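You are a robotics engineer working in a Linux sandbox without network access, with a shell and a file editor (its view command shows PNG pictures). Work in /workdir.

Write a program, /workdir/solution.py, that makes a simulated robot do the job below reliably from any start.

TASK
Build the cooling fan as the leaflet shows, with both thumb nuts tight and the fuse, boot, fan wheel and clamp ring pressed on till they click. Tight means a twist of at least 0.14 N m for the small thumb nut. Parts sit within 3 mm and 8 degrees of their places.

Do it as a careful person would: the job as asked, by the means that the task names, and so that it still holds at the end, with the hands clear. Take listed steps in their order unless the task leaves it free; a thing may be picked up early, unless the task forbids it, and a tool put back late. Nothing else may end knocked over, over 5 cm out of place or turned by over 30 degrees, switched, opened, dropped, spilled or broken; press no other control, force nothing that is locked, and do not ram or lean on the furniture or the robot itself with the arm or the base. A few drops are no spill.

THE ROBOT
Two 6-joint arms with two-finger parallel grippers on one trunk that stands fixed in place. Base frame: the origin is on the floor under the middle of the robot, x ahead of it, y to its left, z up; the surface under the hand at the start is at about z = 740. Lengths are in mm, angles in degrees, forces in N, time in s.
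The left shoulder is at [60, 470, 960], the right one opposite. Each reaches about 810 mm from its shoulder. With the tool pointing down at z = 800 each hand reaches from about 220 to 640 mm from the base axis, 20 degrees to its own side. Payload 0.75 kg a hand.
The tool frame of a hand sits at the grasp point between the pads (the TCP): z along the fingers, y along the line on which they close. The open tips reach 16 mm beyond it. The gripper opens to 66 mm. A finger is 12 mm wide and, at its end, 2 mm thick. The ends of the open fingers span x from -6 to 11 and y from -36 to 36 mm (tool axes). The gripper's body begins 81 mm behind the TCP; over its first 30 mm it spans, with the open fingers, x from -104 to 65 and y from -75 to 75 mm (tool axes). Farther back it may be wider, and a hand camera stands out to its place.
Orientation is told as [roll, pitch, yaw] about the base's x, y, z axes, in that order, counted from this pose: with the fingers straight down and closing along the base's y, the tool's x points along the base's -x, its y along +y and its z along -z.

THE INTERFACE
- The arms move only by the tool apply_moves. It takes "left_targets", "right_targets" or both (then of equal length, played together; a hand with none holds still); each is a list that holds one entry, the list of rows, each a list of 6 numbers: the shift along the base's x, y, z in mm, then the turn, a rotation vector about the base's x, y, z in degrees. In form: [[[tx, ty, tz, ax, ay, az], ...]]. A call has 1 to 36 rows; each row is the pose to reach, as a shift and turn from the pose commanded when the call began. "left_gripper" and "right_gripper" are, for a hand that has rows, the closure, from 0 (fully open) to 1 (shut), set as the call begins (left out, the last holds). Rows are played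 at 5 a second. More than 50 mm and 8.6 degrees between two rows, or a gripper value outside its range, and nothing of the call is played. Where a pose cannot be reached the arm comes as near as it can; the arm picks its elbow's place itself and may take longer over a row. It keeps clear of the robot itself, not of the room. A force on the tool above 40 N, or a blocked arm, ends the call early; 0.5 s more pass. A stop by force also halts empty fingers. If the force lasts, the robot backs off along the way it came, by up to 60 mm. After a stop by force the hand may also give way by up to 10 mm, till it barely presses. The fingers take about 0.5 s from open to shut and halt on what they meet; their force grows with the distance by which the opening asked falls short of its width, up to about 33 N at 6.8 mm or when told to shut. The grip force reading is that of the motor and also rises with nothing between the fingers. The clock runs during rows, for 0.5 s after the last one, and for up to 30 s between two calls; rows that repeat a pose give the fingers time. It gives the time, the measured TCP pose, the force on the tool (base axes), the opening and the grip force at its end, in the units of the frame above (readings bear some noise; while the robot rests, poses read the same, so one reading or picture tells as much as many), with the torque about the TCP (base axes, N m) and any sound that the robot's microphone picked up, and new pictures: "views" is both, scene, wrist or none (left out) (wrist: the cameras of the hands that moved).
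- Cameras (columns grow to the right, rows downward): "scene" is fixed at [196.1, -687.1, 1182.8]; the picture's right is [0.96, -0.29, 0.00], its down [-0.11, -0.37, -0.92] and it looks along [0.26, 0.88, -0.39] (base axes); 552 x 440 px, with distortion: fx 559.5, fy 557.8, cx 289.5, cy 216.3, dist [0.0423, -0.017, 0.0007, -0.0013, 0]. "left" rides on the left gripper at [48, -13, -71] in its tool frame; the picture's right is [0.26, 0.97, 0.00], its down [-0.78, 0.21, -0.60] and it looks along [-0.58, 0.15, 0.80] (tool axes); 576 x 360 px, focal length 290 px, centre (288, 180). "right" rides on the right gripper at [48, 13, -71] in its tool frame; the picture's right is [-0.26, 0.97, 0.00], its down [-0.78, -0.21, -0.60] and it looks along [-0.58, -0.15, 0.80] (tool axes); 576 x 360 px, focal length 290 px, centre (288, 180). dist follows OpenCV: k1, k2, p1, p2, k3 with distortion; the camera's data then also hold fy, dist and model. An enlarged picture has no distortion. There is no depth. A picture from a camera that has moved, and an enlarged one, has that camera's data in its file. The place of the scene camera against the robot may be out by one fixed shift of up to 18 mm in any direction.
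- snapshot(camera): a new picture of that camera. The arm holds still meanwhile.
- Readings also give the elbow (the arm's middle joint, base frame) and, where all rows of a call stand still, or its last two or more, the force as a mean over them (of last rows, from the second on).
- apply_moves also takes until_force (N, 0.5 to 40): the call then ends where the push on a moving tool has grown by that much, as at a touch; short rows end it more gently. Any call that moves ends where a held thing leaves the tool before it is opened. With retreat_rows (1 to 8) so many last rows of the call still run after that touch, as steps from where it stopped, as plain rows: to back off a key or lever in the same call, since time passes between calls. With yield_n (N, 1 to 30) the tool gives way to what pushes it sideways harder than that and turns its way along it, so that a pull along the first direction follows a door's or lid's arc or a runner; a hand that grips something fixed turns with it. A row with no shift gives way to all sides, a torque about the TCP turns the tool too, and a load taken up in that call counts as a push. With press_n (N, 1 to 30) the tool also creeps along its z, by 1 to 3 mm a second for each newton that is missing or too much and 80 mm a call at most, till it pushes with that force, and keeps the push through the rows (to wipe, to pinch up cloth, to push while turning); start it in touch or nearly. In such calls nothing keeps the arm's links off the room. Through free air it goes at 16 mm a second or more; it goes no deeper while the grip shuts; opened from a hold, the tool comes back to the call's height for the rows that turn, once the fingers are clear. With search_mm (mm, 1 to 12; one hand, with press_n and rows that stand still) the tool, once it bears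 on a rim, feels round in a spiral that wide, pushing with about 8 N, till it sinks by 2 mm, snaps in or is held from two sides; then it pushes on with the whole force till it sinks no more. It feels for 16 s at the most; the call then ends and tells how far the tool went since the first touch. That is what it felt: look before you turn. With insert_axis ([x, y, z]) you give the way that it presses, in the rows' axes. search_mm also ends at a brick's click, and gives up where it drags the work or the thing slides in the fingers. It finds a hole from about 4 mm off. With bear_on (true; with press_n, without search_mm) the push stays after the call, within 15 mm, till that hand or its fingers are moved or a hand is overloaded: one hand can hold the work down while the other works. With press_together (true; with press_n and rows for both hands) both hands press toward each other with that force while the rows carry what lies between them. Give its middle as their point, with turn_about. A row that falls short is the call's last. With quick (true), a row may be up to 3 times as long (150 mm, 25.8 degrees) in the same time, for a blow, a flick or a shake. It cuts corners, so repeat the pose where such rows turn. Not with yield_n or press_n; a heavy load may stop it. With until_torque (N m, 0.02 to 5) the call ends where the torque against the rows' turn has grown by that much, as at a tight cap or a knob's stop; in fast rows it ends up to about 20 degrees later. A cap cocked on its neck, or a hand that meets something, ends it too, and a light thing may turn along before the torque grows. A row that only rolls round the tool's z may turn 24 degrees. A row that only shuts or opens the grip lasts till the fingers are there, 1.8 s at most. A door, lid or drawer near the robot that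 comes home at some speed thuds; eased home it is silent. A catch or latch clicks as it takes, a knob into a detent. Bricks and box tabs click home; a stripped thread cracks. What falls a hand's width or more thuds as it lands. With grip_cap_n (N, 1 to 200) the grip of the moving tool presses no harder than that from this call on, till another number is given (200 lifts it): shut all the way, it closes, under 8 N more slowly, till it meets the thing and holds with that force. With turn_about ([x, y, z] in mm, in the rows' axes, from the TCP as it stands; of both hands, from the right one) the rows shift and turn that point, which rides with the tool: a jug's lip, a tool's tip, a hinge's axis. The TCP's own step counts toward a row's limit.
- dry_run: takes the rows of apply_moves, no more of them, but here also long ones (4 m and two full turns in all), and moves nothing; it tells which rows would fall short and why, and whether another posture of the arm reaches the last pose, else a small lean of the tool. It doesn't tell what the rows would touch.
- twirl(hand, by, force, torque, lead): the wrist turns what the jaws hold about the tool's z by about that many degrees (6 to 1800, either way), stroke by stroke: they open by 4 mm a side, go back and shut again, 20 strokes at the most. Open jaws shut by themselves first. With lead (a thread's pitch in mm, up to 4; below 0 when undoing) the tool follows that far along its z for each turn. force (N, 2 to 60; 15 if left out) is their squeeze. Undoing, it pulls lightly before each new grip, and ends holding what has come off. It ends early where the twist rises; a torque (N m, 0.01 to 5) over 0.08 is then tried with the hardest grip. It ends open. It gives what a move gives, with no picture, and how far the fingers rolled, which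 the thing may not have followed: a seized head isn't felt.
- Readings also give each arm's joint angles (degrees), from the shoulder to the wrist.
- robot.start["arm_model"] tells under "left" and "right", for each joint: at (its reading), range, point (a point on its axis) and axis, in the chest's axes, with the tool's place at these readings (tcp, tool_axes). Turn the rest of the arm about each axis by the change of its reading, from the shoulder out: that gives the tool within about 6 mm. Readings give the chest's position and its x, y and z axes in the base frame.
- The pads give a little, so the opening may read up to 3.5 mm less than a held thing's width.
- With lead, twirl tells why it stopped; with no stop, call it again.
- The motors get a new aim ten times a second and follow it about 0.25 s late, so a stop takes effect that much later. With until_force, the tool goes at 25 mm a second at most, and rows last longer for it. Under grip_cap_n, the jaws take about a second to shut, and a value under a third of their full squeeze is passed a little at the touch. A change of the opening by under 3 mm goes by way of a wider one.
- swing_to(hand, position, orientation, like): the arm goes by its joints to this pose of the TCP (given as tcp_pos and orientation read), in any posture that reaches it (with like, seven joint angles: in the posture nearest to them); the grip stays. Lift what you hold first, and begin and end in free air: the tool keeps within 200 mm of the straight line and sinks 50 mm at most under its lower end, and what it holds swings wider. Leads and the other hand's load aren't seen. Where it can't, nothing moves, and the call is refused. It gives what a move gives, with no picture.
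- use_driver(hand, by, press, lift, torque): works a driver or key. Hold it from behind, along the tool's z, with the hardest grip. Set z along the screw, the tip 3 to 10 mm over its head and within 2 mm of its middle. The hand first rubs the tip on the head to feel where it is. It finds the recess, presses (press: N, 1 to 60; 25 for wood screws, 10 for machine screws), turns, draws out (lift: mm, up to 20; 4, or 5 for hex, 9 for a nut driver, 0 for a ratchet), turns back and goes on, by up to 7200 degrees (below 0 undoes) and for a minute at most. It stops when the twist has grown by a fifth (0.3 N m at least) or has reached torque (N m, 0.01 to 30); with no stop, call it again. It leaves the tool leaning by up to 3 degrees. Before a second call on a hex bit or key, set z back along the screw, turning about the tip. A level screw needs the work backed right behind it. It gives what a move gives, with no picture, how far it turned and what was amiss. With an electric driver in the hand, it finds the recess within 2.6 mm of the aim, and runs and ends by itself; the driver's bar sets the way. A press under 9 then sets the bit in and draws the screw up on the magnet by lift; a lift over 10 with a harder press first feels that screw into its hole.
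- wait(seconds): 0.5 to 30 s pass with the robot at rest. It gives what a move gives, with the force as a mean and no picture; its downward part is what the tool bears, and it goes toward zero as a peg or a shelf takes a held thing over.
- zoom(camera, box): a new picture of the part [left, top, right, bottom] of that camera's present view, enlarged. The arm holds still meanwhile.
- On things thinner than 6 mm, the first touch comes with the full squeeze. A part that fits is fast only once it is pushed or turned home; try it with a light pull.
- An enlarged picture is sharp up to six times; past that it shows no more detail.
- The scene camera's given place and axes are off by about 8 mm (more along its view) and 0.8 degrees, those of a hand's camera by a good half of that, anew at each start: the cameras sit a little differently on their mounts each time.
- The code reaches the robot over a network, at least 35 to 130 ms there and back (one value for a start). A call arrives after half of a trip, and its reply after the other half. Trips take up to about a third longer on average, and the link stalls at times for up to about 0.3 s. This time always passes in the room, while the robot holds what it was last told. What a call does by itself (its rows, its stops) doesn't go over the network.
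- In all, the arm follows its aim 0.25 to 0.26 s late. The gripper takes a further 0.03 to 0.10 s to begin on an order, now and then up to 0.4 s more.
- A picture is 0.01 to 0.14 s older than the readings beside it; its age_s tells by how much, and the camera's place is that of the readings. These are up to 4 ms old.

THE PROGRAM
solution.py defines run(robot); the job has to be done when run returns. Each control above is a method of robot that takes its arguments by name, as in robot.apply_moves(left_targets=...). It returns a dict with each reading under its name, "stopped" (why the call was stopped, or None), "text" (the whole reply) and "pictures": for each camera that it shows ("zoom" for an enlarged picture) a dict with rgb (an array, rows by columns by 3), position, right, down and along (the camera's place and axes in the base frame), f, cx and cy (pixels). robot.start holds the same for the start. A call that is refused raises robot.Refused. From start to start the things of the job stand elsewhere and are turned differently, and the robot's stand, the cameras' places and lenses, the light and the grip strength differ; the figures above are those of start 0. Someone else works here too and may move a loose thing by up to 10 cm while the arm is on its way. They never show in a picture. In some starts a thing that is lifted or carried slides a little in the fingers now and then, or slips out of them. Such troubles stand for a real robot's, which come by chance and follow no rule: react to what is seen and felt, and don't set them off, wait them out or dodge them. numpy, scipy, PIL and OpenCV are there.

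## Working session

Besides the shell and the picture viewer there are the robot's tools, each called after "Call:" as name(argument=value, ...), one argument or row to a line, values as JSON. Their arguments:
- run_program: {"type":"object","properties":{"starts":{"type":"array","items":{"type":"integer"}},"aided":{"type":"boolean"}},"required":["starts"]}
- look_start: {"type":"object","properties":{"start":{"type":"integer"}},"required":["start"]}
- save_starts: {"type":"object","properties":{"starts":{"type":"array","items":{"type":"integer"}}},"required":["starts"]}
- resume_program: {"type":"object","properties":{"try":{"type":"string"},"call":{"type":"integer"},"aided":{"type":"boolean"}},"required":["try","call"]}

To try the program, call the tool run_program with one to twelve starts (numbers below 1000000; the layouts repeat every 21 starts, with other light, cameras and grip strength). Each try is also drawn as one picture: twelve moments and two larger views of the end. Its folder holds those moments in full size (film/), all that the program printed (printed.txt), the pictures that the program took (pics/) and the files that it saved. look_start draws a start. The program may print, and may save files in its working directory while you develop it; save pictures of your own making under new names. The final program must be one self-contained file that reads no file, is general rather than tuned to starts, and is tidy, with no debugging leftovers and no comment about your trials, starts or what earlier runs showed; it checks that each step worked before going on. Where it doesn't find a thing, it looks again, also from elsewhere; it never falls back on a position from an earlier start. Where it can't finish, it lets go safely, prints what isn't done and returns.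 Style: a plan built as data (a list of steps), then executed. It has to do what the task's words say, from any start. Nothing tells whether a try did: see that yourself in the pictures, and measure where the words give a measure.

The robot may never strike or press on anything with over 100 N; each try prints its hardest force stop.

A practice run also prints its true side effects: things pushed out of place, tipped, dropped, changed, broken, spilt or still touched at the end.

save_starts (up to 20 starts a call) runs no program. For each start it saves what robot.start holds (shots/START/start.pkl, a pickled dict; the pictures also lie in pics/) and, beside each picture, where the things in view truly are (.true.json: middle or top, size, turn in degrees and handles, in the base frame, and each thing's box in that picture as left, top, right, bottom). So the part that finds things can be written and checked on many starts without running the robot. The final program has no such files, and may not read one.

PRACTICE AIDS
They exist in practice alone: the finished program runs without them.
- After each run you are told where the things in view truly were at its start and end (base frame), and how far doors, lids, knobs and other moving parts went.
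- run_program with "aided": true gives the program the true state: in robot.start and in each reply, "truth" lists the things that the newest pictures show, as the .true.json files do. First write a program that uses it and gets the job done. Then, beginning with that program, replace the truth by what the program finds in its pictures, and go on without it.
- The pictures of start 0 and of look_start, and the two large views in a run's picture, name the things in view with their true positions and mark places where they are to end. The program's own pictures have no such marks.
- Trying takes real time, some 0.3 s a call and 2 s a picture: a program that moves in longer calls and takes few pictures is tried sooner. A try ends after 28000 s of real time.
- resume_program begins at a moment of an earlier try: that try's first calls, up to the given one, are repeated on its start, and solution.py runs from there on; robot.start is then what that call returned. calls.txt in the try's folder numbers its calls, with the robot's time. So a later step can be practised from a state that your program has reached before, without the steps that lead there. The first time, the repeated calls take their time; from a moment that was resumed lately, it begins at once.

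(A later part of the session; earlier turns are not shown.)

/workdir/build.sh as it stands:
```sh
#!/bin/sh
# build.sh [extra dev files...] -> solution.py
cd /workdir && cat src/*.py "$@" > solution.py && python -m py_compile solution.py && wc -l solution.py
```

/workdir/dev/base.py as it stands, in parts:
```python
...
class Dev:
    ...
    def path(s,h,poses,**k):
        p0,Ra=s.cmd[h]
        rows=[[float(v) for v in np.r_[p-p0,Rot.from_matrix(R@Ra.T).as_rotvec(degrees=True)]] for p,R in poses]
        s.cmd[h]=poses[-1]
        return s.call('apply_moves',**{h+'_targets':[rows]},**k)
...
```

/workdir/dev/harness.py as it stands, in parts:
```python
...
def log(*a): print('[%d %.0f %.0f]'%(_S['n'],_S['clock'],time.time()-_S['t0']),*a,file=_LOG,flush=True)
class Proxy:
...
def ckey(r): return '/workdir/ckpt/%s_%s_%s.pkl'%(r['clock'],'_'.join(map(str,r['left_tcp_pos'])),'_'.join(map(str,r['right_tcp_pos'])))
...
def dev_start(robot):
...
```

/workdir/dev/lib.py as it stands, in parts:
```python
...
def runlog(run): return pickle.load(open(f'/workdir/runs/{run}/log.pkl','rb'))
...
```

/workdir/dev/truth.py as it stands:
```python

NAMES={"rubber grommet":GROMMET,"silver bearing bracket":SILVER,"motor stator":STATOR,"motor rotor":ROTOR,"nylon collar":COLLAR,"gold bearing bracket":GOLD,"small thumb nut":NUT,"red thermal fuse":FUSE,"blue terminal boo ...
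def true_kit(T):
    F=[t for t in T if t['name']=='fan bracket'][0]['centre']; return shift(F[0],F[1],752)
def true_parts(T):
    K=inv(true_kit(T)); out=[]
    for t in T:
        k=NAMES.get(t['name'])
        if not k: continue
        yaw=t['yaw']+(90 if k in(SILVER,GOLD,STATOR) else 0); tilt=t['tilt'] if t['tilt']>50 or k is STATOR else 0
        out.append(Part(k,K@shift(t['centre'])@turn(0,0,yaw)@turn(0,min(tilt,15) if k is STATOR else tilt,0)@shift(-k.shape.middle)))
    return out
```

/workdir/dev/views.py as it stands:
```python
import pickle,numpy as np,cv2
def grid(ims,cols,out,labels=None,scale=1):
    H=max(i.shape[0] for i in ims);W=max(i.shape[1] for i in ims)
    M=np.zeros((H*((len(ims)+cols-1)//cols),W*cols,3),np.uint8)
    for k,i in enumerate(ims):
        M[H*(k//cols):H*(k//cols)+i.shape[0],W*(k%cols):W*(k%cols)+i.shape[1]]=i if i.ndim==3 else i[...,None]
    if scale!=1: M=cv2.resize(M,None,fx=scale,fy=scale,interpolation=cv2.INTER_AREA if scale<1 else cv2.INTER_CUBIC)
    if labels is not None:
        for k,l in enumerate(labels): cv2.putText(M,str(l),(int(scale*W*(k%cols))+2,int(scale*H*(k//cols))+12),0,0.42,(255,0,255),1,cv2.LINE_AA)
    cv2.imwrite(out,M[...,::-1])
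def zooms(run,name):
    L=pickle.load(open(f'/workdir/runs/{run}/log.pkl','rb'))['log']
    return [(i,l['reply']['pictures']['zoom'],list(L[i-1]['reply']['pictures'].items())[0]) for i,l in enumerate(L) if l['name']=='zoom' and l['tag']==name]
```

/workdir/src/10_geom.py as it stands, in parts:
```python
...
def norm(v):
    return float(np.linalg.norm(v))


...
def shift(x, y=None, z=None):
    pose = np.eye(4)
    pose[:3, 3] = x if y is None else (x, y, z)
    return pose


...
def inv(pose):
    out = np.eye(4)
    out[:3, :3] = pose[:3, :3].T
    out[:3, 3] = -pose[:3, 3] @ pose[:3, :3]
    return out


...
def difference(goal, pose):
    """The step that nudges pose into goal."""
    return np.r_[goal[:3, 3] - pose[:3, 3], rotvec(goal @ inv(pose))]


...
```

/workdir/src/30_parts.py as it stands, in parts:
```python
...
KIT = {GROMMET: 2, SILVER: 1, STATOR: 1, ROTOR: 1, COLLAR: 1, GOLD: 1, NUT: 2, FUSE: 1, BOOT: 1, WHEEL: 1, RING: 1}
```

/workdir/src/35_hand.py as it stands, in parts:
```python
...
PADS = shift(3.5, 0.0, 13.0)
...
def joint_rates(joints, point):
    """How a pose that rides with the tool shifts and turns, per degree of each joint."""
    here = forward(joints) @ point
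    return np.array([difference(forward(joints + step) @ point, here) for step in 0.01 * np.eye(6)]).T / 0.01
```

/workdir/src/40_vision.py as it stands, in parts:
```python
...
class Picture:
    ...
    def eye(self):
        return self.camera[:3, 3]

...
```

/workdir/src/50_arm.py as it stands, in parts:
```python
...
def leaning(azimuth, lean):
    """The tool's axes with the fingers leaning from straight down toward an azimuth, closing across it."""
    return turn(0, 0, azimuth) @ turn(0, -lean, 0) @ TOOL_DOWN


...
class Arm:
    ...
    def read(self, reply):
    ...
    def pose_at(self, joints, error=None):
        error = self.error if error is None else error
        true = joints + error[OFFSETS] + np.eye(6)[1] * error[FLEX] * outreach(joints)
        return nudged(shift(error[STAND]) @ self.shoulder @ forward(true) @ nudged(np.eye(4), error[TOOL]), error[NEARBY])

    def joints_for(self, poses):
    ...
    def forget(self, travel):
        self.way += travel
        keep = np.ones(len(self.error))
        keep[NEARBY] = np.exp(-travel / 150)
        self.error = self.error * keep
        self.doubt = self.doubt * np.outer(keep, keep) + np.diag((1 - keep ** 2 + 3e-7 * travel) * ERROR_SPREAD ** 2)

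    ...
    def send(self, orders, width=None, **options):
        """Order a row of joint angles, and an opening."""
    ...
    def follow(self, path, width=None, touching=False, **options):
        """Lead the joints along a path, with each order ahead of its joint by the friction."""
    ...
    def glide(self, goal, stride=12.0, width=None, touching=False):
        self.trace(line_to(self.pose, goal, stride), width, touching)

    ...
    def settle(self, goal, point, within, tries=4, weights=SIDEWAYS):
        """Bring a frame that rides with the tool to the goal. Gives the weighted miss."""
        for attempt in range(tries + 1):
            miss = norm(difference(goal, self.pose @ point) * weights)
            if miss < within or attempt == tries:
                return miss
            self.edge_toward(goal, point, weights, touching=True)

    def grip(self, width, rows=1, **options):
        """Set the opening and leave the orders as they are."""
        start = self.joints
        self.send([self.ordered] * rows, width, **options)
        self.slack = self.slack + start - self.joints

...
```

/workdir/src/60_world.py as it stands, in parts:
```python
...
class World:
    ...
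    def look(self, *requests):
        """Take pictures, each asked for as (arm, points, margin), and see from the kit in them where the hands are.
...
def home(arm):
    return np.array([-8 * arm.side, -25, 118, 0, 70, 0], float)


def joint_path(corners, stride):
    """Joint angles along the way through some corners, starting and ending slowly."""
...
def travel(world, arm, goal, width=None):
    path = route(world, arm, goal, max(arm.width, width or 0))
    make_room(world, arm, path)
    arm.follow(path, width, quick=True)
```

```bash
cd /workdir/runs; cut -c1-190 014_start0/log.txt | grep '^\[' | sed -n '15,60p'; echo; cut -c1-190 014_start8/log.txt | grep '^\[' | grep -v bearings | tail -48
```

```text
[31 42 26] CHECKPOINT 0 call 31
[31 42 26] PLAN grommet [-171.  265.   -7.] left (0, 0, 6.5) az -14 lean 0 -> [-12.  32.  18.] az -30 lean 0 [-37.  52.  58.  -0.  69.  -5.]
[32 44 27]   travel left [-20.  11. 132.  -0.  36.  -3.] miss [ 3.58 -1.82  2.05 -0.41 -0.77 -0.04]
[35 45 29]   bearings left 0.69 [-3.43 -2.64  0.92 -0.15 -0.03 -0.05]
[35 45 29]  refit o001 grommet sc 0.87 sh 1.00 gr 1.1 [-170.88  265.93  -11.63] tilt [-0.1  0. ] yaw -11.5 moved [ 0.15  0.93  0.37 -0.01 -0.07  0.52]
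[36 47 29]     glide [-167.53  265.03   25.87] miss [ 0.17  0.38 -0.37  0.21  0.07  0.28] F [-0.8 -0.4  2.9]
[38 48 31]   bearings left None [0. 0. 0. 0. 0. 0.]
[38 48 31]  refit o002 grommet sc 0.85 sh 1.00 gr 0.6 [-171.04  266.73  -11.53] tilt [-0.1 -0. ] yaw -10.6 moved [-0.16  0.79  0.1   0.01 -0.03  0.89]
[39 50 31]     glide [-167.69  265.82   11.47] miss [ 0.51 -1.01  0.52 -0.24  0.14  0.07] F [-0.4 -0.5  3.5]
[40 51 32]     edge z -5.5 [ 0.47 -1.06  4.03] -> [ 0.47 -0.13 -0.43 -0.25  0.15  0.06] F [0.3 0.1 2.9] w 30.1
[41 52 32]   grip 0.0 -> 14.4 32.4 moved [ 0.24  0.53 -0.19  0.49 -0.16 -0.  ]
[42 54 34]     glide [-166.94  266.29   39.35] miss [ 2.1   0.03  1.86 -0.06 -0.39  0.14] F [ 1.2  1.1 -5.2]
[45 55 36]   bearings left 0.71 [-0.08 -0.45 -0.38 -0.07  0.11 -0.07]
[45 55 36]  refit o003 grommet sc 0.79 sh 0.87 gr -0.7 [-169.03  267.06   21.79] tilt [ 3.2 -0.2] yaw -17.3 moved [-0.62  0.24 -0.32  0.32  3.65 -2.4 ]
[45 55 36]   TRUTH rubber grommet [-169.  266.   26.] -11.0 1 [21. 31.]
[45 55 36]   TRUTH rubber grommet [-239.  262.   -7.] -56.0 0 [-12.  -2.]
[46 60 40]   travel left [-37.  43.  59.   1.  74.  -8.] miss [ 0.95  0.42  1.09 -0.32 -0.31 -0.2 ]
[48 68 46]   travel right [ 39.  55.  41.  37.  66. -65.] miss [ 2.88 -0.19  6.13  0.53 -1.12  0.06]
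[53 69 49]   bearings left 0.64 [ 1.92 -0.13  0.89  0.36  0.73 -0.15]
[53 69 49]   bearings right 0.73 [ 0.94  1.11  0.37 -0.39  0.21 -0.11]
[53 69 49]  refit o004 grommet sc 0.58 sh 0.84 gr -1.9 [-161.71  322.    282.65] tilt [-11.4   2.6] yaw -9.5 moved [ 1.22 -0.1  -0.03 -0.28 -0.08 -0.24]
[54 69 49] Traceback (most recent call last):

[134 144 143]  refit o011 grommet sc 0.72 sh 0.88 gr 1.4 [-12.68 -31.26  88.99] tilt [-1.7  1.1] yaw -16.3 moved [-0.35  0.26  0.24 -1.43 -1.22 -0.8 ]
[135 145 144]     edge z 89.4 [-0.68  0.74  1.49] -> [-0.45 -0.75  1.93 -1.37 -1.92 -0.19] F [-3.1  4.5  2. ] w 14.6
[136 146 146]     edge z 88.2 [-1.13 -0.01  3.93] -> [ 0.37 -0.57  2.74 -1.3  -1.94 -0.13] F [-5.   7.8  1.1] w 14.6
[137 147 147]     edge z 86.9 [ 1.04 -1.31  0.74] -> [-0.72 -0.7  -0.59 -1.13 -1.34  0.09] F [-2.8  5.1 -0.7] w 14.6
[138 148 148]     edge z 87.6 [-0.72 -0.7   0.5 ] -> [-0.56  0.18  1.18 -0.88 -1.32  0.19] F [-4.   5.2 -0.2] w 14.6
[139 148 149]     edge z 87.4 [-0.56  0.18  2.5 ] -> [ 0.33  0.01  2.3  -0.81 -1.34  0.06] F [-5.2  8.5  1.1] w 14.6
[140 149 150]     edge z 84.3 [-0.23  0.2   4.5 ] -> [-0.24  0.42  1.39 -0.49 -1.13  0.15] F [-5.   7.9  1.4] w 14.6
[141 150 151]     edge z 83.3 [0.33 0.23 2.5 ] -> [-1.03  0.12  1.5  -0.34 -0.75 -0.06] F [-4.3  7.5  1.5] w 14.6
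[142 151 153]     edge z 83.2 [-1.03  0.12  2.5 ] -> [-0.14 -0.13  2.39 -0.2  -0.79  0.07] F [-6.7  9.1  2.3] w 14.6
[143 152 155]     edge z 82.8 [-1.14 -0.01  4.5 ] -> [-0.81 -0.06  4.17  0.29 -0.76  0.24] F [-11.5  13.8   5.4] w 14.6
[144 153 158]     edge z 82.5 [-0.95 -0.18  6.5 ] -> [-0.77 -0.3   6.18  0.74 -1.04  0.4 ] F [-14.3  18.    8.9] w 14.6
[145 154 160]     edge z 81.8 [-0.59 -0.48  8.5 ] -> [ 0.02 -0.86  7.78  0.76 -0.38  0.46] F [-14.7  17.5   9.1] w 14.6
[146 154 163]     edge z 74.9 [ 0.38 -1.15 10.5 ] -> [-0.38 -0.27  3.54  0.06 -0.33 -0.16] F [-0.6 -1.4  2.3] w 14.6
[147 156 165]     glide [-16.44 -30.98  73.18] miss [ 0.1   0.03  0.83  0.3   0.02 -0.38] F [ 0.7 -0.9  2.8]
[148 158 168]     glide [-16.43 -30.95  54.01] miss [ 0.67  0.05 10.85  0.11 -0.67  0.04] F [-10.6  11.9  14.3]
[149 159 170]     edge z 46.0 [0.88 0.09 5.  ] -> [ 0.63  0.06  4.4   0.02 -0.52  0.07] F [-7.3  7.6  8.4] w 14.6
[150 160 172]     edge z 44.5 [1.52 0.14 7.  ] -> [ 1.35  0.26  5.52 -0.35 -0.25  0.38] F [-5.6  4.5  6.6] w 14.6
[151 161 173]     edge z 38.6 [1.98 0.31 9.  ] -> [ 1.79  0.24  3.14 -0.3   0.05  0.12] F [-2.9  2.4  4.7] w 14.6
[152 162 175]     edge z 35.8 [0.27 0.1  5.  ] -> [ 0.25  0.26  2.13 -0.27 -0.07  0.  ] F [-2.3  2.4  5.2] w 14.6
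[153 162 176]     edge z 35.6 [0.25 0.26 5.  ] -> [ 0.31  0.21  4.81 -0.17 -0.22 -0.06] F [-3.1  4.3  5.5] w 14.6
[154 163 178]     edge z 35.4 [0.56 0.47 7.  ] -> [ 0.81  0.33  6.82 -0.14 -0.56 -0.12] F [-5.1  5.5  7.8] w 14.6
[155 164 179]     edge z 28.1 [1.12 0.54 9.  ] -> [ 0.56  0.97  1.73  0.11 -0.34 -0.37] F [-4.1  5.1  2.7] w 14.6
[156 165 181]     edge z 24.8 [0.   0.49 5.  ] -> [-0.21  0.76  1.71  0.22 -0.28 -0.4 ] F [-2.9  5.8  3.4] w 14.6
[157 166 183]     edge z 20.3 [-0.21  0.76  5.  ] -> [-0.19  0.91  0.43  0.16 -0.25 -0.35] F [-3.5  5.7  3.6] w 14.6
[158 167 185]     edge z 18.9 [-0.19  0.91  2.27] -> [ 0.12  0.73  0.88  0.16 -0.25 -0.35] F [-3.7  6.4  4.2] w 14.6
[159 167 187]     edge z 18.9 [0.12 0.73 0.88] -> [ 0.5   0.32  0.89  0.02 -0.4  -0.2 ] F [-3.3  3.2  4.1] w 14.6
[160 168 188]     edge z 18.7 [0.62 1.05 2.89] -> [ 0.74  0.99  2.71 -0.29 -0.38  0.04] F [-6.4  7.   9.5] w 14.6
[161 169 190]     edge z 18.7 [1.23 1.31 4.71] -> [ 1.29  1.21  4.7  -0.18 -0.31 -0.1 ] F [-6.7  8.3  8.4] w 14.6
[162 170 192]     edge z 18.5 [1.91 1.47 6.7 ] -> [ 2.15  1.4   6.51 -0.35 -0.13 -0.1 ] F [-9.1 11.  13. ] w 14.6
[164 172 196]   grip 21.6 -> 21.5 0.0 moved [-0.11  0.19 -0.09 -0.1   0.15  0.17]
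[165 174 199]     glide [-29.26 -25.75  76.19] miss [-0.78  0.63 -4.63  0.6   0.5  -0.24] F [ 5.6 -7.  -4.4]
[169 175 201]  refit o012 grommet sc 0.85 sh 0.92 gr -1.1 [-11.98 -32.08  18.73] tilt [-0.6 -1.3] yaw -16.0 moved [-0.9  -0.17  0.21  1.61 -0.5   0.67]
[169 175 201]   TRUTH rubber grommet [-11.  31.  23.] -157.0 0 [18. 28.]
[169 175 201]   TRUTH rubber grommet [-12. -33.  23.] 16.0 0 [18. 28.]
[170 177 203] CHECKPOINT 2 call 170
[170 177 203] PLAN silver bracket [-141.  243.    6.] left (0, 0, 6.7) az 88 lean 30 -> [-12.   0.  28.] az -90 lean 30 [ -40.   57.   54.  -27.   53. -115.]
[171 180 207]   travel left [-49.  35.  94.  23.  73.  34.] miss [ 2.8   0.95  2.47  0.06 -1.45  0.13]
[174 182 209]  refit o013 silver bracket sc 0.76 sh 1.00 gr -1.0 [-140.47  244.24   -0.7 ] tilt [-2.7 -0.8] yaw -2.0 moved [ 0.59  1.24 -0.7   0.8  -2.74 -0.02]
[175 184 210]     glide [-142.13  229.71   32.69] miss [ 0.45 -1.59  0.52 -0.28  0.3  -0.3 ] F [0.7 0.  2.7]
[177 185 212]  refit o014 silver bracket sc 0.75 sh 1.00 gr -1.1 [-140.16  243.86   -0.03] tilt [-5.2 -0.4] yaw -2.2 moved [ 0.32 -0.38  0.67 -0.4  -2.48 -0.13]
[178 186 213]     glide [-142.15  233.31   19.38] miss [-0.49  0.54  0.21  0.12  0.28  0.38] F [ 0.8 -0.4  3.2]
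[179 187 213]     edge z 6.2 [-0.78 -0.36  3.59] -> [ 0.01 -0.31 -0.41  0.03  0.09  0.09] F [0.6 0.5 2.4] w 32.9
[180 188 216]   grip 0.0 -> 17.5 20.3 moved [ 0.08  0.15 -0.41  0.31 -0.25 -0.15]
[181 190 218]     glide [-141.86  234.05   47.19] miss [-0.51 -0.07 -1.27  0.14  0.03  0.18] F [ 4.2 -3.5 -4.5]
[184 191 221]  refit o015 silver bracket sc 0.72 sh 0.99 gr -0.8 [-140.62  244.36   30.48] tilt [-5.8  2.2] yaw 177.3 moved [ 0.12  0.23 -0.09 -2.63 -0.59 -0.93]
[184 191 221]   TRUTH silver bearing bracket [-141.  243.   37.] -92.0 5 [30. 44.]
[185 195 226]    TEXT apply_moves ['heard: thud', 'stopped in row 12 (left hand): the held thing left the tool; the commanded pose is now the measured one']
[185 195 226] Traceback (most recent call last):
```

```bash
cd /workdir; cat > dev/x2.py <<'EOF'

def run(robot):
    w,first,extra=dev_start(robot); a=w.arms[0]; L=[]
    T=shift(-12,32,76)@leaning(-20,25)@inv(PADS)
    travel(w,a,a.joints_for(shift(0,0,30)@T),20); w.look((a,None,0)); a.glide(T,4); a.settle(T,np.eye(4),.7); a.grip(0,3)
    o=a.ordered.copy()
    for j,amp in enumerate((3,2.5,2,7,5,8)):
        for k in (.5,1,0,-.5,-1,0):
            try:
                a.send([o+np.eye(6)[j]*amp*k]*4)
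            except Trouble as e: log(e); break
            L.append((j,a.ordered.copy(),a.joints.copy(),a.reply.get('left_mean force',a.force),a.torque))
            if abs(k)==1:
                import copy as c; e,d=a.error.copy(),a.doubt.copy(); a.forget(300); log(j,k,a.force,a.torque); w.look((a,None,0)); a.error,a.doubt=e,d
    pickle.dump(L,open('log.pkl','wb')); a.grip(30); a.glide(shift(0,0,60)@a.pose)
    for q in (0,1):
      for st in (40,80,130):
        for g in (home(a),a.joints_for(shift(0,0,80)@T)):
            P=joint_path([a.joints,g],st); c0=a.reply['clock']; a.follow(P,quick=bool(q)); log('speed',q,st,len(P),round(a.reply['clock']-c0,1),difference(a.pose,a.pose_at(g)))
EOF
./build.sh dev/truth.py dev/harness.py dev/x2.py
```

```text
1636 solution.py
```

Call:
resume_program(
  try="014_start0",
  call=31,
  aided=true,
)

```text
start 0: the program crashed; ended at 42 s after 0 calls; force stops 0; side effects: none; picture: runs/015_start0/film.png
truly, at the start (base frame, mm): rubber grommet middle [341.0, 375.0, 745.0], turned -12.0 degrees; rubber grommet middle [273.0, 372.0, 745.0], turned -56.0 degrees; silver bearing bracket middle [404.0, 267.0, 758.0], turned -134.0 degrees; motor stator middle [570.0, 418.0, 765.0], turned -119.0 degrees; motor rotor middle [619.0, 202.0, 793.0], turned 175.0 degrees; nylon collar middle [487.0, 434.0, 744.0], turned 128.0 degrees; gold bearing bracket middle [406.0, 97.0, 762.0], turned 75.0 degrees; small thumb nut middle [326.0, -149.0, 749.0], turned -47.0 degrees; small thumb nut middle [587.0, -55.0, 761.0], turned -121.0 degrees; red thermal fuse middle [404.0, -228.0, 748.0], turned -15.0 degrees; blue terminal boot middle [613.0, 32.0, 760.0], turned 100.0 degrees; fan wheel middle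 [511.0, -193.0, 761.0], turned -176.0 degrees; clamp ring middle [300.0, -5.0, 744.0], turned 11.0 degrees; fan bracket middle [512.0, 110.0, 794.0], turned -90.0 degrees; fan job board middle [505.0, 110.0, 752.0], turned -90.0 degrees; fan leaflet middle [753.0, 138.0, 873.0], turned -90.0 degrees
truly, at the end (base frame, mm): rubber grommet middle [341.0, 375.0, 745.0], turned -12.0 degrees; rubber grommet middle [273.0, 372.0, 745.0], turned -56.0 degrees; silver bearing bracket middle [404.0, 267.0, 758.0], turned -134.0 degrees; motor stator middle [570.0, 418.0, 765.0], turned -119.0 degrees; motor rotor middle [619.0, 202.0, 793.0], turned 175.0 degrees; nylon collar middle [487.0, 434.0, 744.0], turned 128.0 degrees; gold bearing bracket middle [406.0, 97.0, 762.0], turned 75.0 degrees; small thumb nut middle [326.0, -149.0, 749.0], turned -47.0 degrees; small thumb nut middle [587.0, -55.0, 761.0], turned -121.0 degrees; red thermal fuse middle [404.0, -228.0, 748.0], turned -15.0 degrees; blue terminal boot middle [613.0, 32.0, 760.0], turned 100.0 degrees; fan wheel middle [511.0, -193.0, 761.0], turned -176.0 degrees; clamp ring middle [300.0, -5.0, 744.0], turned 11.0 degrees; fan bracket middle [512.0, 110.0, 794.0], turned -90.0 degrees; fan job board middle [505.0, 110.0, 752.0], turned -90.0 degrees; fan leaflet middle [753.0, 138.0, 873.0], turned -90.0 degrees
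Traceback (most recent call last):
  File "solution.py", line 1620, in run
    w,first,extra=dev_start(robot); a=w.arms[0]; L=[]
                  ~~~~~~~~~^^^^^^^
  File "solution.py", line 1605, in dev_start
    robot=Proxy(robot); w=_S['world']=World(robot)
                                      ~~~~~^^^^^^^
  File "solution.py", line 1043, in __init__
    self.arms = left, right = Arm(robot, "left"), Arm(robot, "right")
                              ~~~^^^^^^^^^^^^^^^
  File "solution.py", line 804, in __init__
    self.lens = Picture(robot.start["pictures"][name], self.mount)
                        ~~~~~~~~~~~~~~~~~~~~~~~^^^^^^
KeyError: 'left'
```

```bash
cd /workdir; python - <<'EOF'
p='dev/harness.py'; s=open(p).read()
s=s.replace("    robot=Proxy(robot); w=","    robot=Proxy(robot)\n    if robot.start['clock']>0: robot.start['pictures']=pickle.load(open('/workdir/shots/0/start.pkl','rb'))['pictures']\n    w=")
open(p,'w').write(s)
EOF
./build.sh dev/truth.py dev/harness.py dev/x2.py
```

```text
1638 solution.py
```

Call:
resume_program(
  try="014_start0",
  call=31,
  aided=true,
)

```text
start 0: the program crashed; ended at 42 s after 0 calls; force stops 0; side effects: none; picture: runs/016_start0/film.png
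truly, at the start (base frame, mm): rubber grommet middle [341.0, 375.0, 745.0], turned -12.0 degrees; rubber grommet middle [273.0, 372.0, 745.0], turned -56.0 degrees; silver bearing bracket middle [404.0, 267.0, 758.0], turned -134.0 degrees; motor stator middle [570.0, 418.0, 765.0], turned -119.0 degrees; motor rotor middle [619.0, 202.0, 793.0], turned 175.0 degrees; nylon collar middle [487.0, 434.0, 744.0], turned 128.0 degrees; gold bearing bracket middle [406.0, 97.0, 762.0], turned 75.0 degrees; small thumb nut middle [326.0, -149.0, 749.0], turned -47.0 degrees; small thumb nut middle [587.0, -55.0, 761.0], turned -121.0 degrees; red thermal fuse middle [404.0, -228.0, 748.0], turned -15.0 degrees; blue terminal boot middle [613.0, 32.0, 760.0], turned 100.0 degrees; fan wheel middle [511.0, -193.0, 761.0], turned -176.0 degrees; clamp ring middle [300.0, -5.0, 744.0], turned 11.0 degrees; fan bracket middle [512.0, 110.0, 794.0], turned -90.0 degrees; fan job board middle [505.0, 110.0, 752.0], turned -90.0 degrees; fan leaflet middle [753.0, 138.0, 873.0], turned -90.0 degrees
truly, at the end (base frame, mm): rubber grommet middle [341.0, 375.0, 745.0], turned -12.0 degrees; rubber grommet middle [273.0, 372.0, 745.0], turned -56.0 degrees; silver bearing bracket middle [404.0, 267.0, 758.0], turned -134.0 degrees; motor stator middle [570.0, 418.0, 765.0], turned -119.0 degrees; motor rotor middle [619.0, 202.0, 793.0], turned 175.0 degrees; nylon collar middle [487.0, 434.0, 744.0], turned 128.0 degrees; gold bearing bracket middle [406.0, 97.0, 762.0], turned 75.0 degrees; small thumb nut middle [326.0, -149.0, 749.0], turned -47.0 degrees; small thumb nut middle [587.0, -55.0, 761.0], turned -121.0 degrees; red thermal fuse middle [404.0, -228.0, 748.0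], turned -15.0 degrees; blue terminal boot middle [613.0, 32.0, 760.0], turned 100.0 degrees; fan wheel middle [511.0, -193.0, 761.0], turned -176.0 degrees; clamp ring middle [300.0, -5.0, 744.0], turned 11.0 degrees; fan bracket middle [512.0, 110.0, 794.0], turned -90.0 degrees; fan job board middle [505.0, 110.0, 752.0], turned -90.0 degrees; fan leaflet middle [753.0, 138.0, 873.0], turned -90.0 degrees
Traceback (most recent call last):
  File "solution.py", line 1622, in run
    w,first,extra=dev_start(robot); a=w.arms[0]; L=[]
                  ~~~~~~~~~^^^^^^^
  File "solution.py", line 1608, in dev_start
    if robot.start['clock']>0: return (w,*restore(w))
                                          ~~~~~~~^^^
  File "solution.py", line 1597, in restore
    st,tag,extra=pickle.load(open(ckey(w.robot.start),'rb')); K={k.name:k for k in KIT}; _S['n0']=pickle.load(open(ckey(w.robot.start)+'.n','rb'))
                             ~~~~^^^^^^^^^^^^^^^^^^^^^^^^^^
FileNotFoundError: [Errno 2] No such file or directory: '/workdir/ckpt/41.8_376.5_225.3_852.5_395.4_-19.0_850.4.pkl'
```

```bash
cd /workdir/dev; cut -c1-170 ../runs/016_start0/log.txt; python - <<EOF
from lib import *
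L=runlog('016_start0')
tau=[];lag=[];tags=[]
for tag,o,q,F,T in L:
    J=joint_rates(q,np.eye(4)); tau.append(np.degrees(J[:3]).T@np.array(F)/1000+J[3:].T@T); lag.append(q-o); tags.append(tag)
tau=np.array(tau);lag=np.array(lag)
for j in range(6):
    m=np.array(tags)==j; p=np.polyfit(lag[m,j],tau[m,j],1)
    print(j,'slope Nm/deg %.3f %.2f'%tuple(p),'lag',lag[m,j],'tau',tau[m,j])
EOF
```

```text
Traceback (most recent call last):
  File "<stdin>", line 2, in <module>
  File "/workdir/dev/lib.py", line 51, in runlog
    def runlog(run): return pickle.load(open(f'/workdir/runs/{run}/log.pkl','rb'))
                                        ~~~~^^^^^^^^^^^^^^^^^^^^^^^^^^^^^^^^^^^^^
FileNotFoundError: [Errno 2] No such file or directory: '/workdir/runs/016_start0/log.pkl'
```

```bash
cd /workdir; ls ckpt | grep -v '\.n$'; sed -n '1,3p;28,34p' runs/014_start0/calls.txt | cut -c1-150
```

```text
112.8_489.4_38.9_828.1_480.8_-72.3_884.9.pkl
138.4_500.5_138.6_833.9_493.6_15.3_891.0.pkl
176.7_477.1_-23.6_825.9_504.4_-133.6_905.2.pkl
224.0_499.1_87.3_834.3_391.5_27.1_877.4.pkl
40.8_396.1_141.7_850.8_383.4_-111.2_851.8.pkl
41.8_376.4_225.2_852.6_395.3_-19.0_850.5.pkl
51.1_406.2_202.8_840.0_421.5_15.1_858.1.pkl
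1 1.4 s swing_to
2 3.8 s swing_to
3 5.9 s apply_moves
28 38.2 s apply_moves
29 39.5 s apply_moves
30 40.7 s apply_moves
31 41.8 s wait
32 44.1 s apply_moves
33 45.2 s wait
34 45.4 s snapshot
```

```bash
cd /workdir; python - <<'EOF'
p='dev/harness.py'; s=open(p).read()
s=s.replace('''    st,tag,extra=pickle.load(open(ckey(w.robot.start),'rb')); K={k.name:k for k in KIT}; _S['n0']=pickle.load(open(ckey(w.robot.start)+'.n','rb'))''','''    v=lambda f:np.array(os.path.basename(f)[:-4].split('_'),float)
    f=min(glob.glob('/workdir/ckpt/*.pkl'),key=lambda f:(max(norm(v(f)-v(ckey(w.robot.start))),.6),-os.path.getmtime(f)))
    st,tag,extra=pickle.load(open(f,'rb')); K={k.name:k for k in KIT}; _S['n0']=pickle.load(open(f+'.n','rb'))''')
open(p,'w').write(s)
EOF
./build.sh dev/truth.py dev/harness.py dev/x2.py
```

```text
1640 solution.py
```

Call:
resume_program(
  try="014_start0",
  call=31,
  aided=true,
)

```text
start 0: the program ran to its end; ended at 168 s after 83 calls; force stops 0; side effects: none; picture: runs/017_start0/film.png
truly, at the start (base frame, mm): rubber grommet middle [341.0, 375.0, 745.0], turned -12.0 degrees; rubber grommet middle [273.0, 372.0, 745.0], turned -56.0 degrees; silver bearing bracket middle [404.0, 267.0, 758.0], turned -134.0 degrees; motor stator middle [570.0, 418.0, 765.0], turned -119.0 degrees; motor rotor middle [619.0, 202.0, 793.0], turned 175.0 degrees; nylon collar middle [487.0, 434.0, 744.0], turned 128.0 degrees; gold bearing bracket middle [406.0, 97.0, 762.0], turned 75.0 degrees; small thumb nut middle [326.0, -149.0, 749.0], turned -47.0 degrees; small thumb nut middle [587.0, -55.0, 761.0], turned -121.0 degrees; red thermal fuse middle [404.0, -228.0, 748.0], turned -15.0 degrees; blue terminal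 boot middle [613.0, 32.0, 760.0], turned 100.0 degrees; fan wheel middle [511.0, -193.0, 761.0], turned -176.0 degrees; clamp ring middle [300.0, -5.0, 744.0], turned 11.0 degrees; fan bracket middle [512.0, 110.0, 794.0], turned -90.0 degrees; fan job board middle [505.0, 110.0, 752.0], turned -90.0 degrees; fan leaflet middle [753.0, 138.0, 873.0], turned -90.0 degrees
truly, at the end (base frame, mm): rubber grommet middle [341.0, 375.0, 745.0], turned -12.0 degrees; rubber grommet middle [273.0, 372.0, 745.0], turned -56.0 degrees; silver bearing bracket middle [404.0, 267.0, 758.0], turned -134.0 degrees; motor stator middle [570.0, 418.0, 765.0], turned -119.0 degrees; motor rotor middle [619.0, 202.0, 793.0], turned 175.0 degrees; nylon collar middle [487.0, 434.0, 744.0], turned 128.0 degrees; gold bearing bracket middle [406.0, 97.0, 762.0], turned 75.0 degrees; small thumb nut middle [326.0, -149.0, 749.0], turned -47.0 degrees; small thumb nut middle [587.0, -55.0, 761.0], turned -121.0 degrees; red thermal fuse middle [404.0, -228.0, 748.0], turned -15.0 degrees; blue terminal boot middle [613.0, 32.0, 760.0], turned 100.0 degrees; fan wheel middle [511.0, -193.0, 761.0], turned -176.0 degrees; clamp ring middle [300.0, -5.0, 744.0], turned 11.0 degrees; fan bracket middle [516.0, 111.0, 794.0], turned -89.0 degrees; fan job board middle [505.0, 110.0, 752.0], turned -90.0 degrees; fan leaflet middle [753.0, 138.0, 873.0], turned -90.0 degrees
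```

```bash
cd /workdir/dev; cut -c1-170 ../runs/017_start0/log.txt; python - <<EOF
from lib import *
L=runlog('017_start0')
tau=[];lag=[];tags=[]
for tag,o,q,F,T in L:
    J=joint_rates(q,np.eye(4)); tau.append(np.degrees(J[:3]).T@np.array(F)/1000+J[3:].T@T); lag.append(q-o); tags.append(tag)
tau=np.array(tau);lag=np.array(lag)
for j in range(6):
    m=np.array(tags)==j; p=np.polyfit(lag[m,j],tau[m,j],1)
    print(j,'slope Nm/deg %.3f %.2f'%tuple(p),'lag',lag[m,j],'tau',tau[m,j])
EOF
```

```text
[1 44 3]   travel left [-40.  30.  88.  13.  40. -26.] miss [ 0.61 -2.93  5.66 -0.78 -0.43  0.14]
[3 46 4]   bearings left 0.73 [-0.21 -1.37  2.8   0.3  -0.69  0.13]
[4 50 6]     glide [-14.18  32.79  89.26] miss [ 1.64 -0.12 -0.32 -0.41 -0.01 -0.26] F [-0.4 -0.5  2. ]
[5 50 7]     edge z 87.6 [ 1.64 -0.12 -0.32] -> [ 0.17  1.23 -1.7  -0.26  0.35  0.25] F [0.6 1.5 0.7] w 20.2
[6 51 7]     edge z 87.9 [ 0.17  1.23 -1.7 ] -> [-1.02  1.68 -1.34  0.17  0.94  0.15] F [-4.1  3.1  0.5] w 20.2
[7 52 8]     edge z 88.8 [-1.02  1.68 -1.34] -> [-0.02  1.17 -0.43  0.13  0.85  0.15] F [-4.4  4.1  1.2] w 20.2
[8 53 8]     edge z 89.1 [-0.02  1.17 -0.43] -> [ 0.68  0.85 -0.14  0.05  0.66  0.24] F [-3.8  2.1  2.6] w 20.2
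[9 54 10]   grip 0.0 -> 4.3 33.2 moved [-0.13 -1.2   0.08 -0.13 -0.05 -0.25]
[11 57 13] 0 1 [-11.3   0.4   0.4] [ 0.03 -0.26 -0.04]
[13 58 15]   bearings left 0.71 [ 0.33 -0.59  0.87  0.27  0.21  0.29]
[16 63 21] 0 -1 [-2.9 10.6  4.5] [-0.07 -0.16 -0.03]
[18 64 24]   bearings left 0.72 [ 0.46 -0.04  0.6   0.34  0.31  0.31]
[21 68 30] 1 1 [-14.7  11.9  23.2] [0.3  0.24 0.01]
[23 69 33]   bearings left 0.72 [ 0.04 -0.11  1.15  0.31  0.21  0.36]
[26 74 40] 1 -1 [  8.4  -6.  -14.1] [-0.01 -0.15 -0.02]
[28 75 42]   bearings left 0.72 [ 0.86 -0.48  0.48  0.34  0.27  0.27]
[31 80 50] 2 1 [ 9.7 -9.   6.7] [0.28 0.12 0.04]
[33 81 53]   bearings left 0.72 [ 0.81 -0.45  0.73  0.32  0.23  0.3 ]
[36 85 59] 2 -1 [-12.7  10.5   0.4] [ 0.25  0.23 -0.03]
[38 86 61]   bearings left 0.71 [-0.38 -0.85  0.43  0.36  0.08  0.6 ]
[41 91 69] 3 1 [-5.5  0.8 -0.3] [-0.45  0.27  0.01]
[43 92 72]   bearings left 0.73 [-0.81 -0.82  0.67  0.39  0.02  0.68]
[46 96 79] 3 -1 [-0.7  4.1  2.1] [ 0.3  -0.42 -0.12]
[48 98 82]   bearings left 0.70 [-0.49 -0.83  0.51  0.33 -0.09  0.63]
[51 102 90] 4 1 [ 9.6 -7.   0.1] [-0.45 -0.24 -0.03]
[53 103 93]   bearings left 0.46 [-0.95  0.31  4.32 -0.48  0.59 -0.14]
[56 108 99] 4 -1 [-10.6   8.    5.5] [0.67 0.32 0.08]
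[58 109 102]   bearings left 0.44 [-2.91  1.06  1.4   0.74 -0.    0.57]
[61 113 109] 5 1 [0.5 0.6 0. ] [-0.6  -0.03  0.05]
[63 114 112]   bearings left 0.71 [-2.74 -0.38  0.37  0.44 -0.03 -0.33]
[66 119 118] 5 -1 [ 1.2 -0.9 -0.9] [ 0.21 -0.31 -0.1 ]
[68 120 120]   bearings left 0.69 [-2.9  -0.84  1.05  0.45  0.15 -0.18]
[70 123 124]   grip 30.0 -> 30.2 0.0 moved [-0.62 -0.59 -0.3   0.04  0.09 -0.1 ]
[71 125 125]     glide [-11.06  32.38 147.7 ] miss [-4.02  3.9  -1.54  0.67  0.38  0.3 ] F [ 0.6 -0.7 -3.6]
[72 130 128] speed 0 40 21 4.8 [ 1.17 -1.88  4.02 -0.13 -0.68 -0.7 ]
[73 135 130] speed 0 40 21 4.9 [-0.68 -0.33 -3.65  0.18  0.28  0.21]
[74 138 132] speed 0 80 12 3.6 [-2.13  0.35  2.41 -0.26 -0.35 -0.16]
[75 142 135] speed 0 80 12 3.6 [-0.42 -2.5  -4.25  0.36  0.11 -0.18]
[76 145 136] speed 0 130 8 3.1 [-0.73  1.02  1.49 -0.04 -0.19  0.  ]
[77 148 138] speed 0 130 8 3.2 [-2.   -2.1  -3.48 -0.05  0.29  0.01]
[78 153 141] speed 1 40 21 4.8 [-1.19  2.13  2.33  0.31 -0.44 -0.09]
[79 158 143] speed 1 40 21 4.9 [-0.32 -1.38 -5.06  0.1   0.65  0.22]
[80 161 145] speed 1 80 12 3.0 [-2.22  0.39  1.85  0.29 -0.64 -0.09]
[81 164 147] speed 1 80 12 3.0 [ 1.63  1.1  -5.68  0.14  0.53  0.16]
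[82 166 148] speed 1 130 8 2.3 [-1.32  1.34  2.11 -0.03 -0.19  0.2 ]
[83 168 150] speed 1 130 8 2.2 [-3.   -2.59 -2.7  -0.14  0.33 -0.33]
0 slope Nm/deg 1.142 0.07 lag [-1.56 -2.94  0.02  1.4   2.75 -0.02] tau [-1.59 -3.21 -0.23  1.62  3.39  0.01]
1 slope Nm/deg 3.119 -4.46 lag [-0.67 -1.67  0.8   2.02  3.17  0.63] tau [ -6.67 -10.32  -2.81   1.04   5.24   0.11]
2 slope Nm/deg 4.046 -2.49 lag [-0.33 -0.81  0.95  1.48  1.86  0.4 ] tau [-2.94 -6.05  0.06  3.13  5.97 -0.76]
3 slope Nm/deg 1.169 0.03 lag [-0.86 -0.61  0.46  0.4   0.41  0.1 ] tau [-0.72 -0.97  0.16  0.7   0.92 -0.03]
4 slope Nm/deg 1.576 -0.08 lag [-1.17 -1.13  1.76  1.82  1.42 -1.27] tau [-2.12 -2.75  1.9   3.09  2.76 -1.09]
5 slope Nm/deg 0.128 -0.00 lag [-0.87 -2.    0.42  1.67  1.38 -0.21] tau [-0.13 -0.27  0.06  0.15  0.22  0.  ]
```

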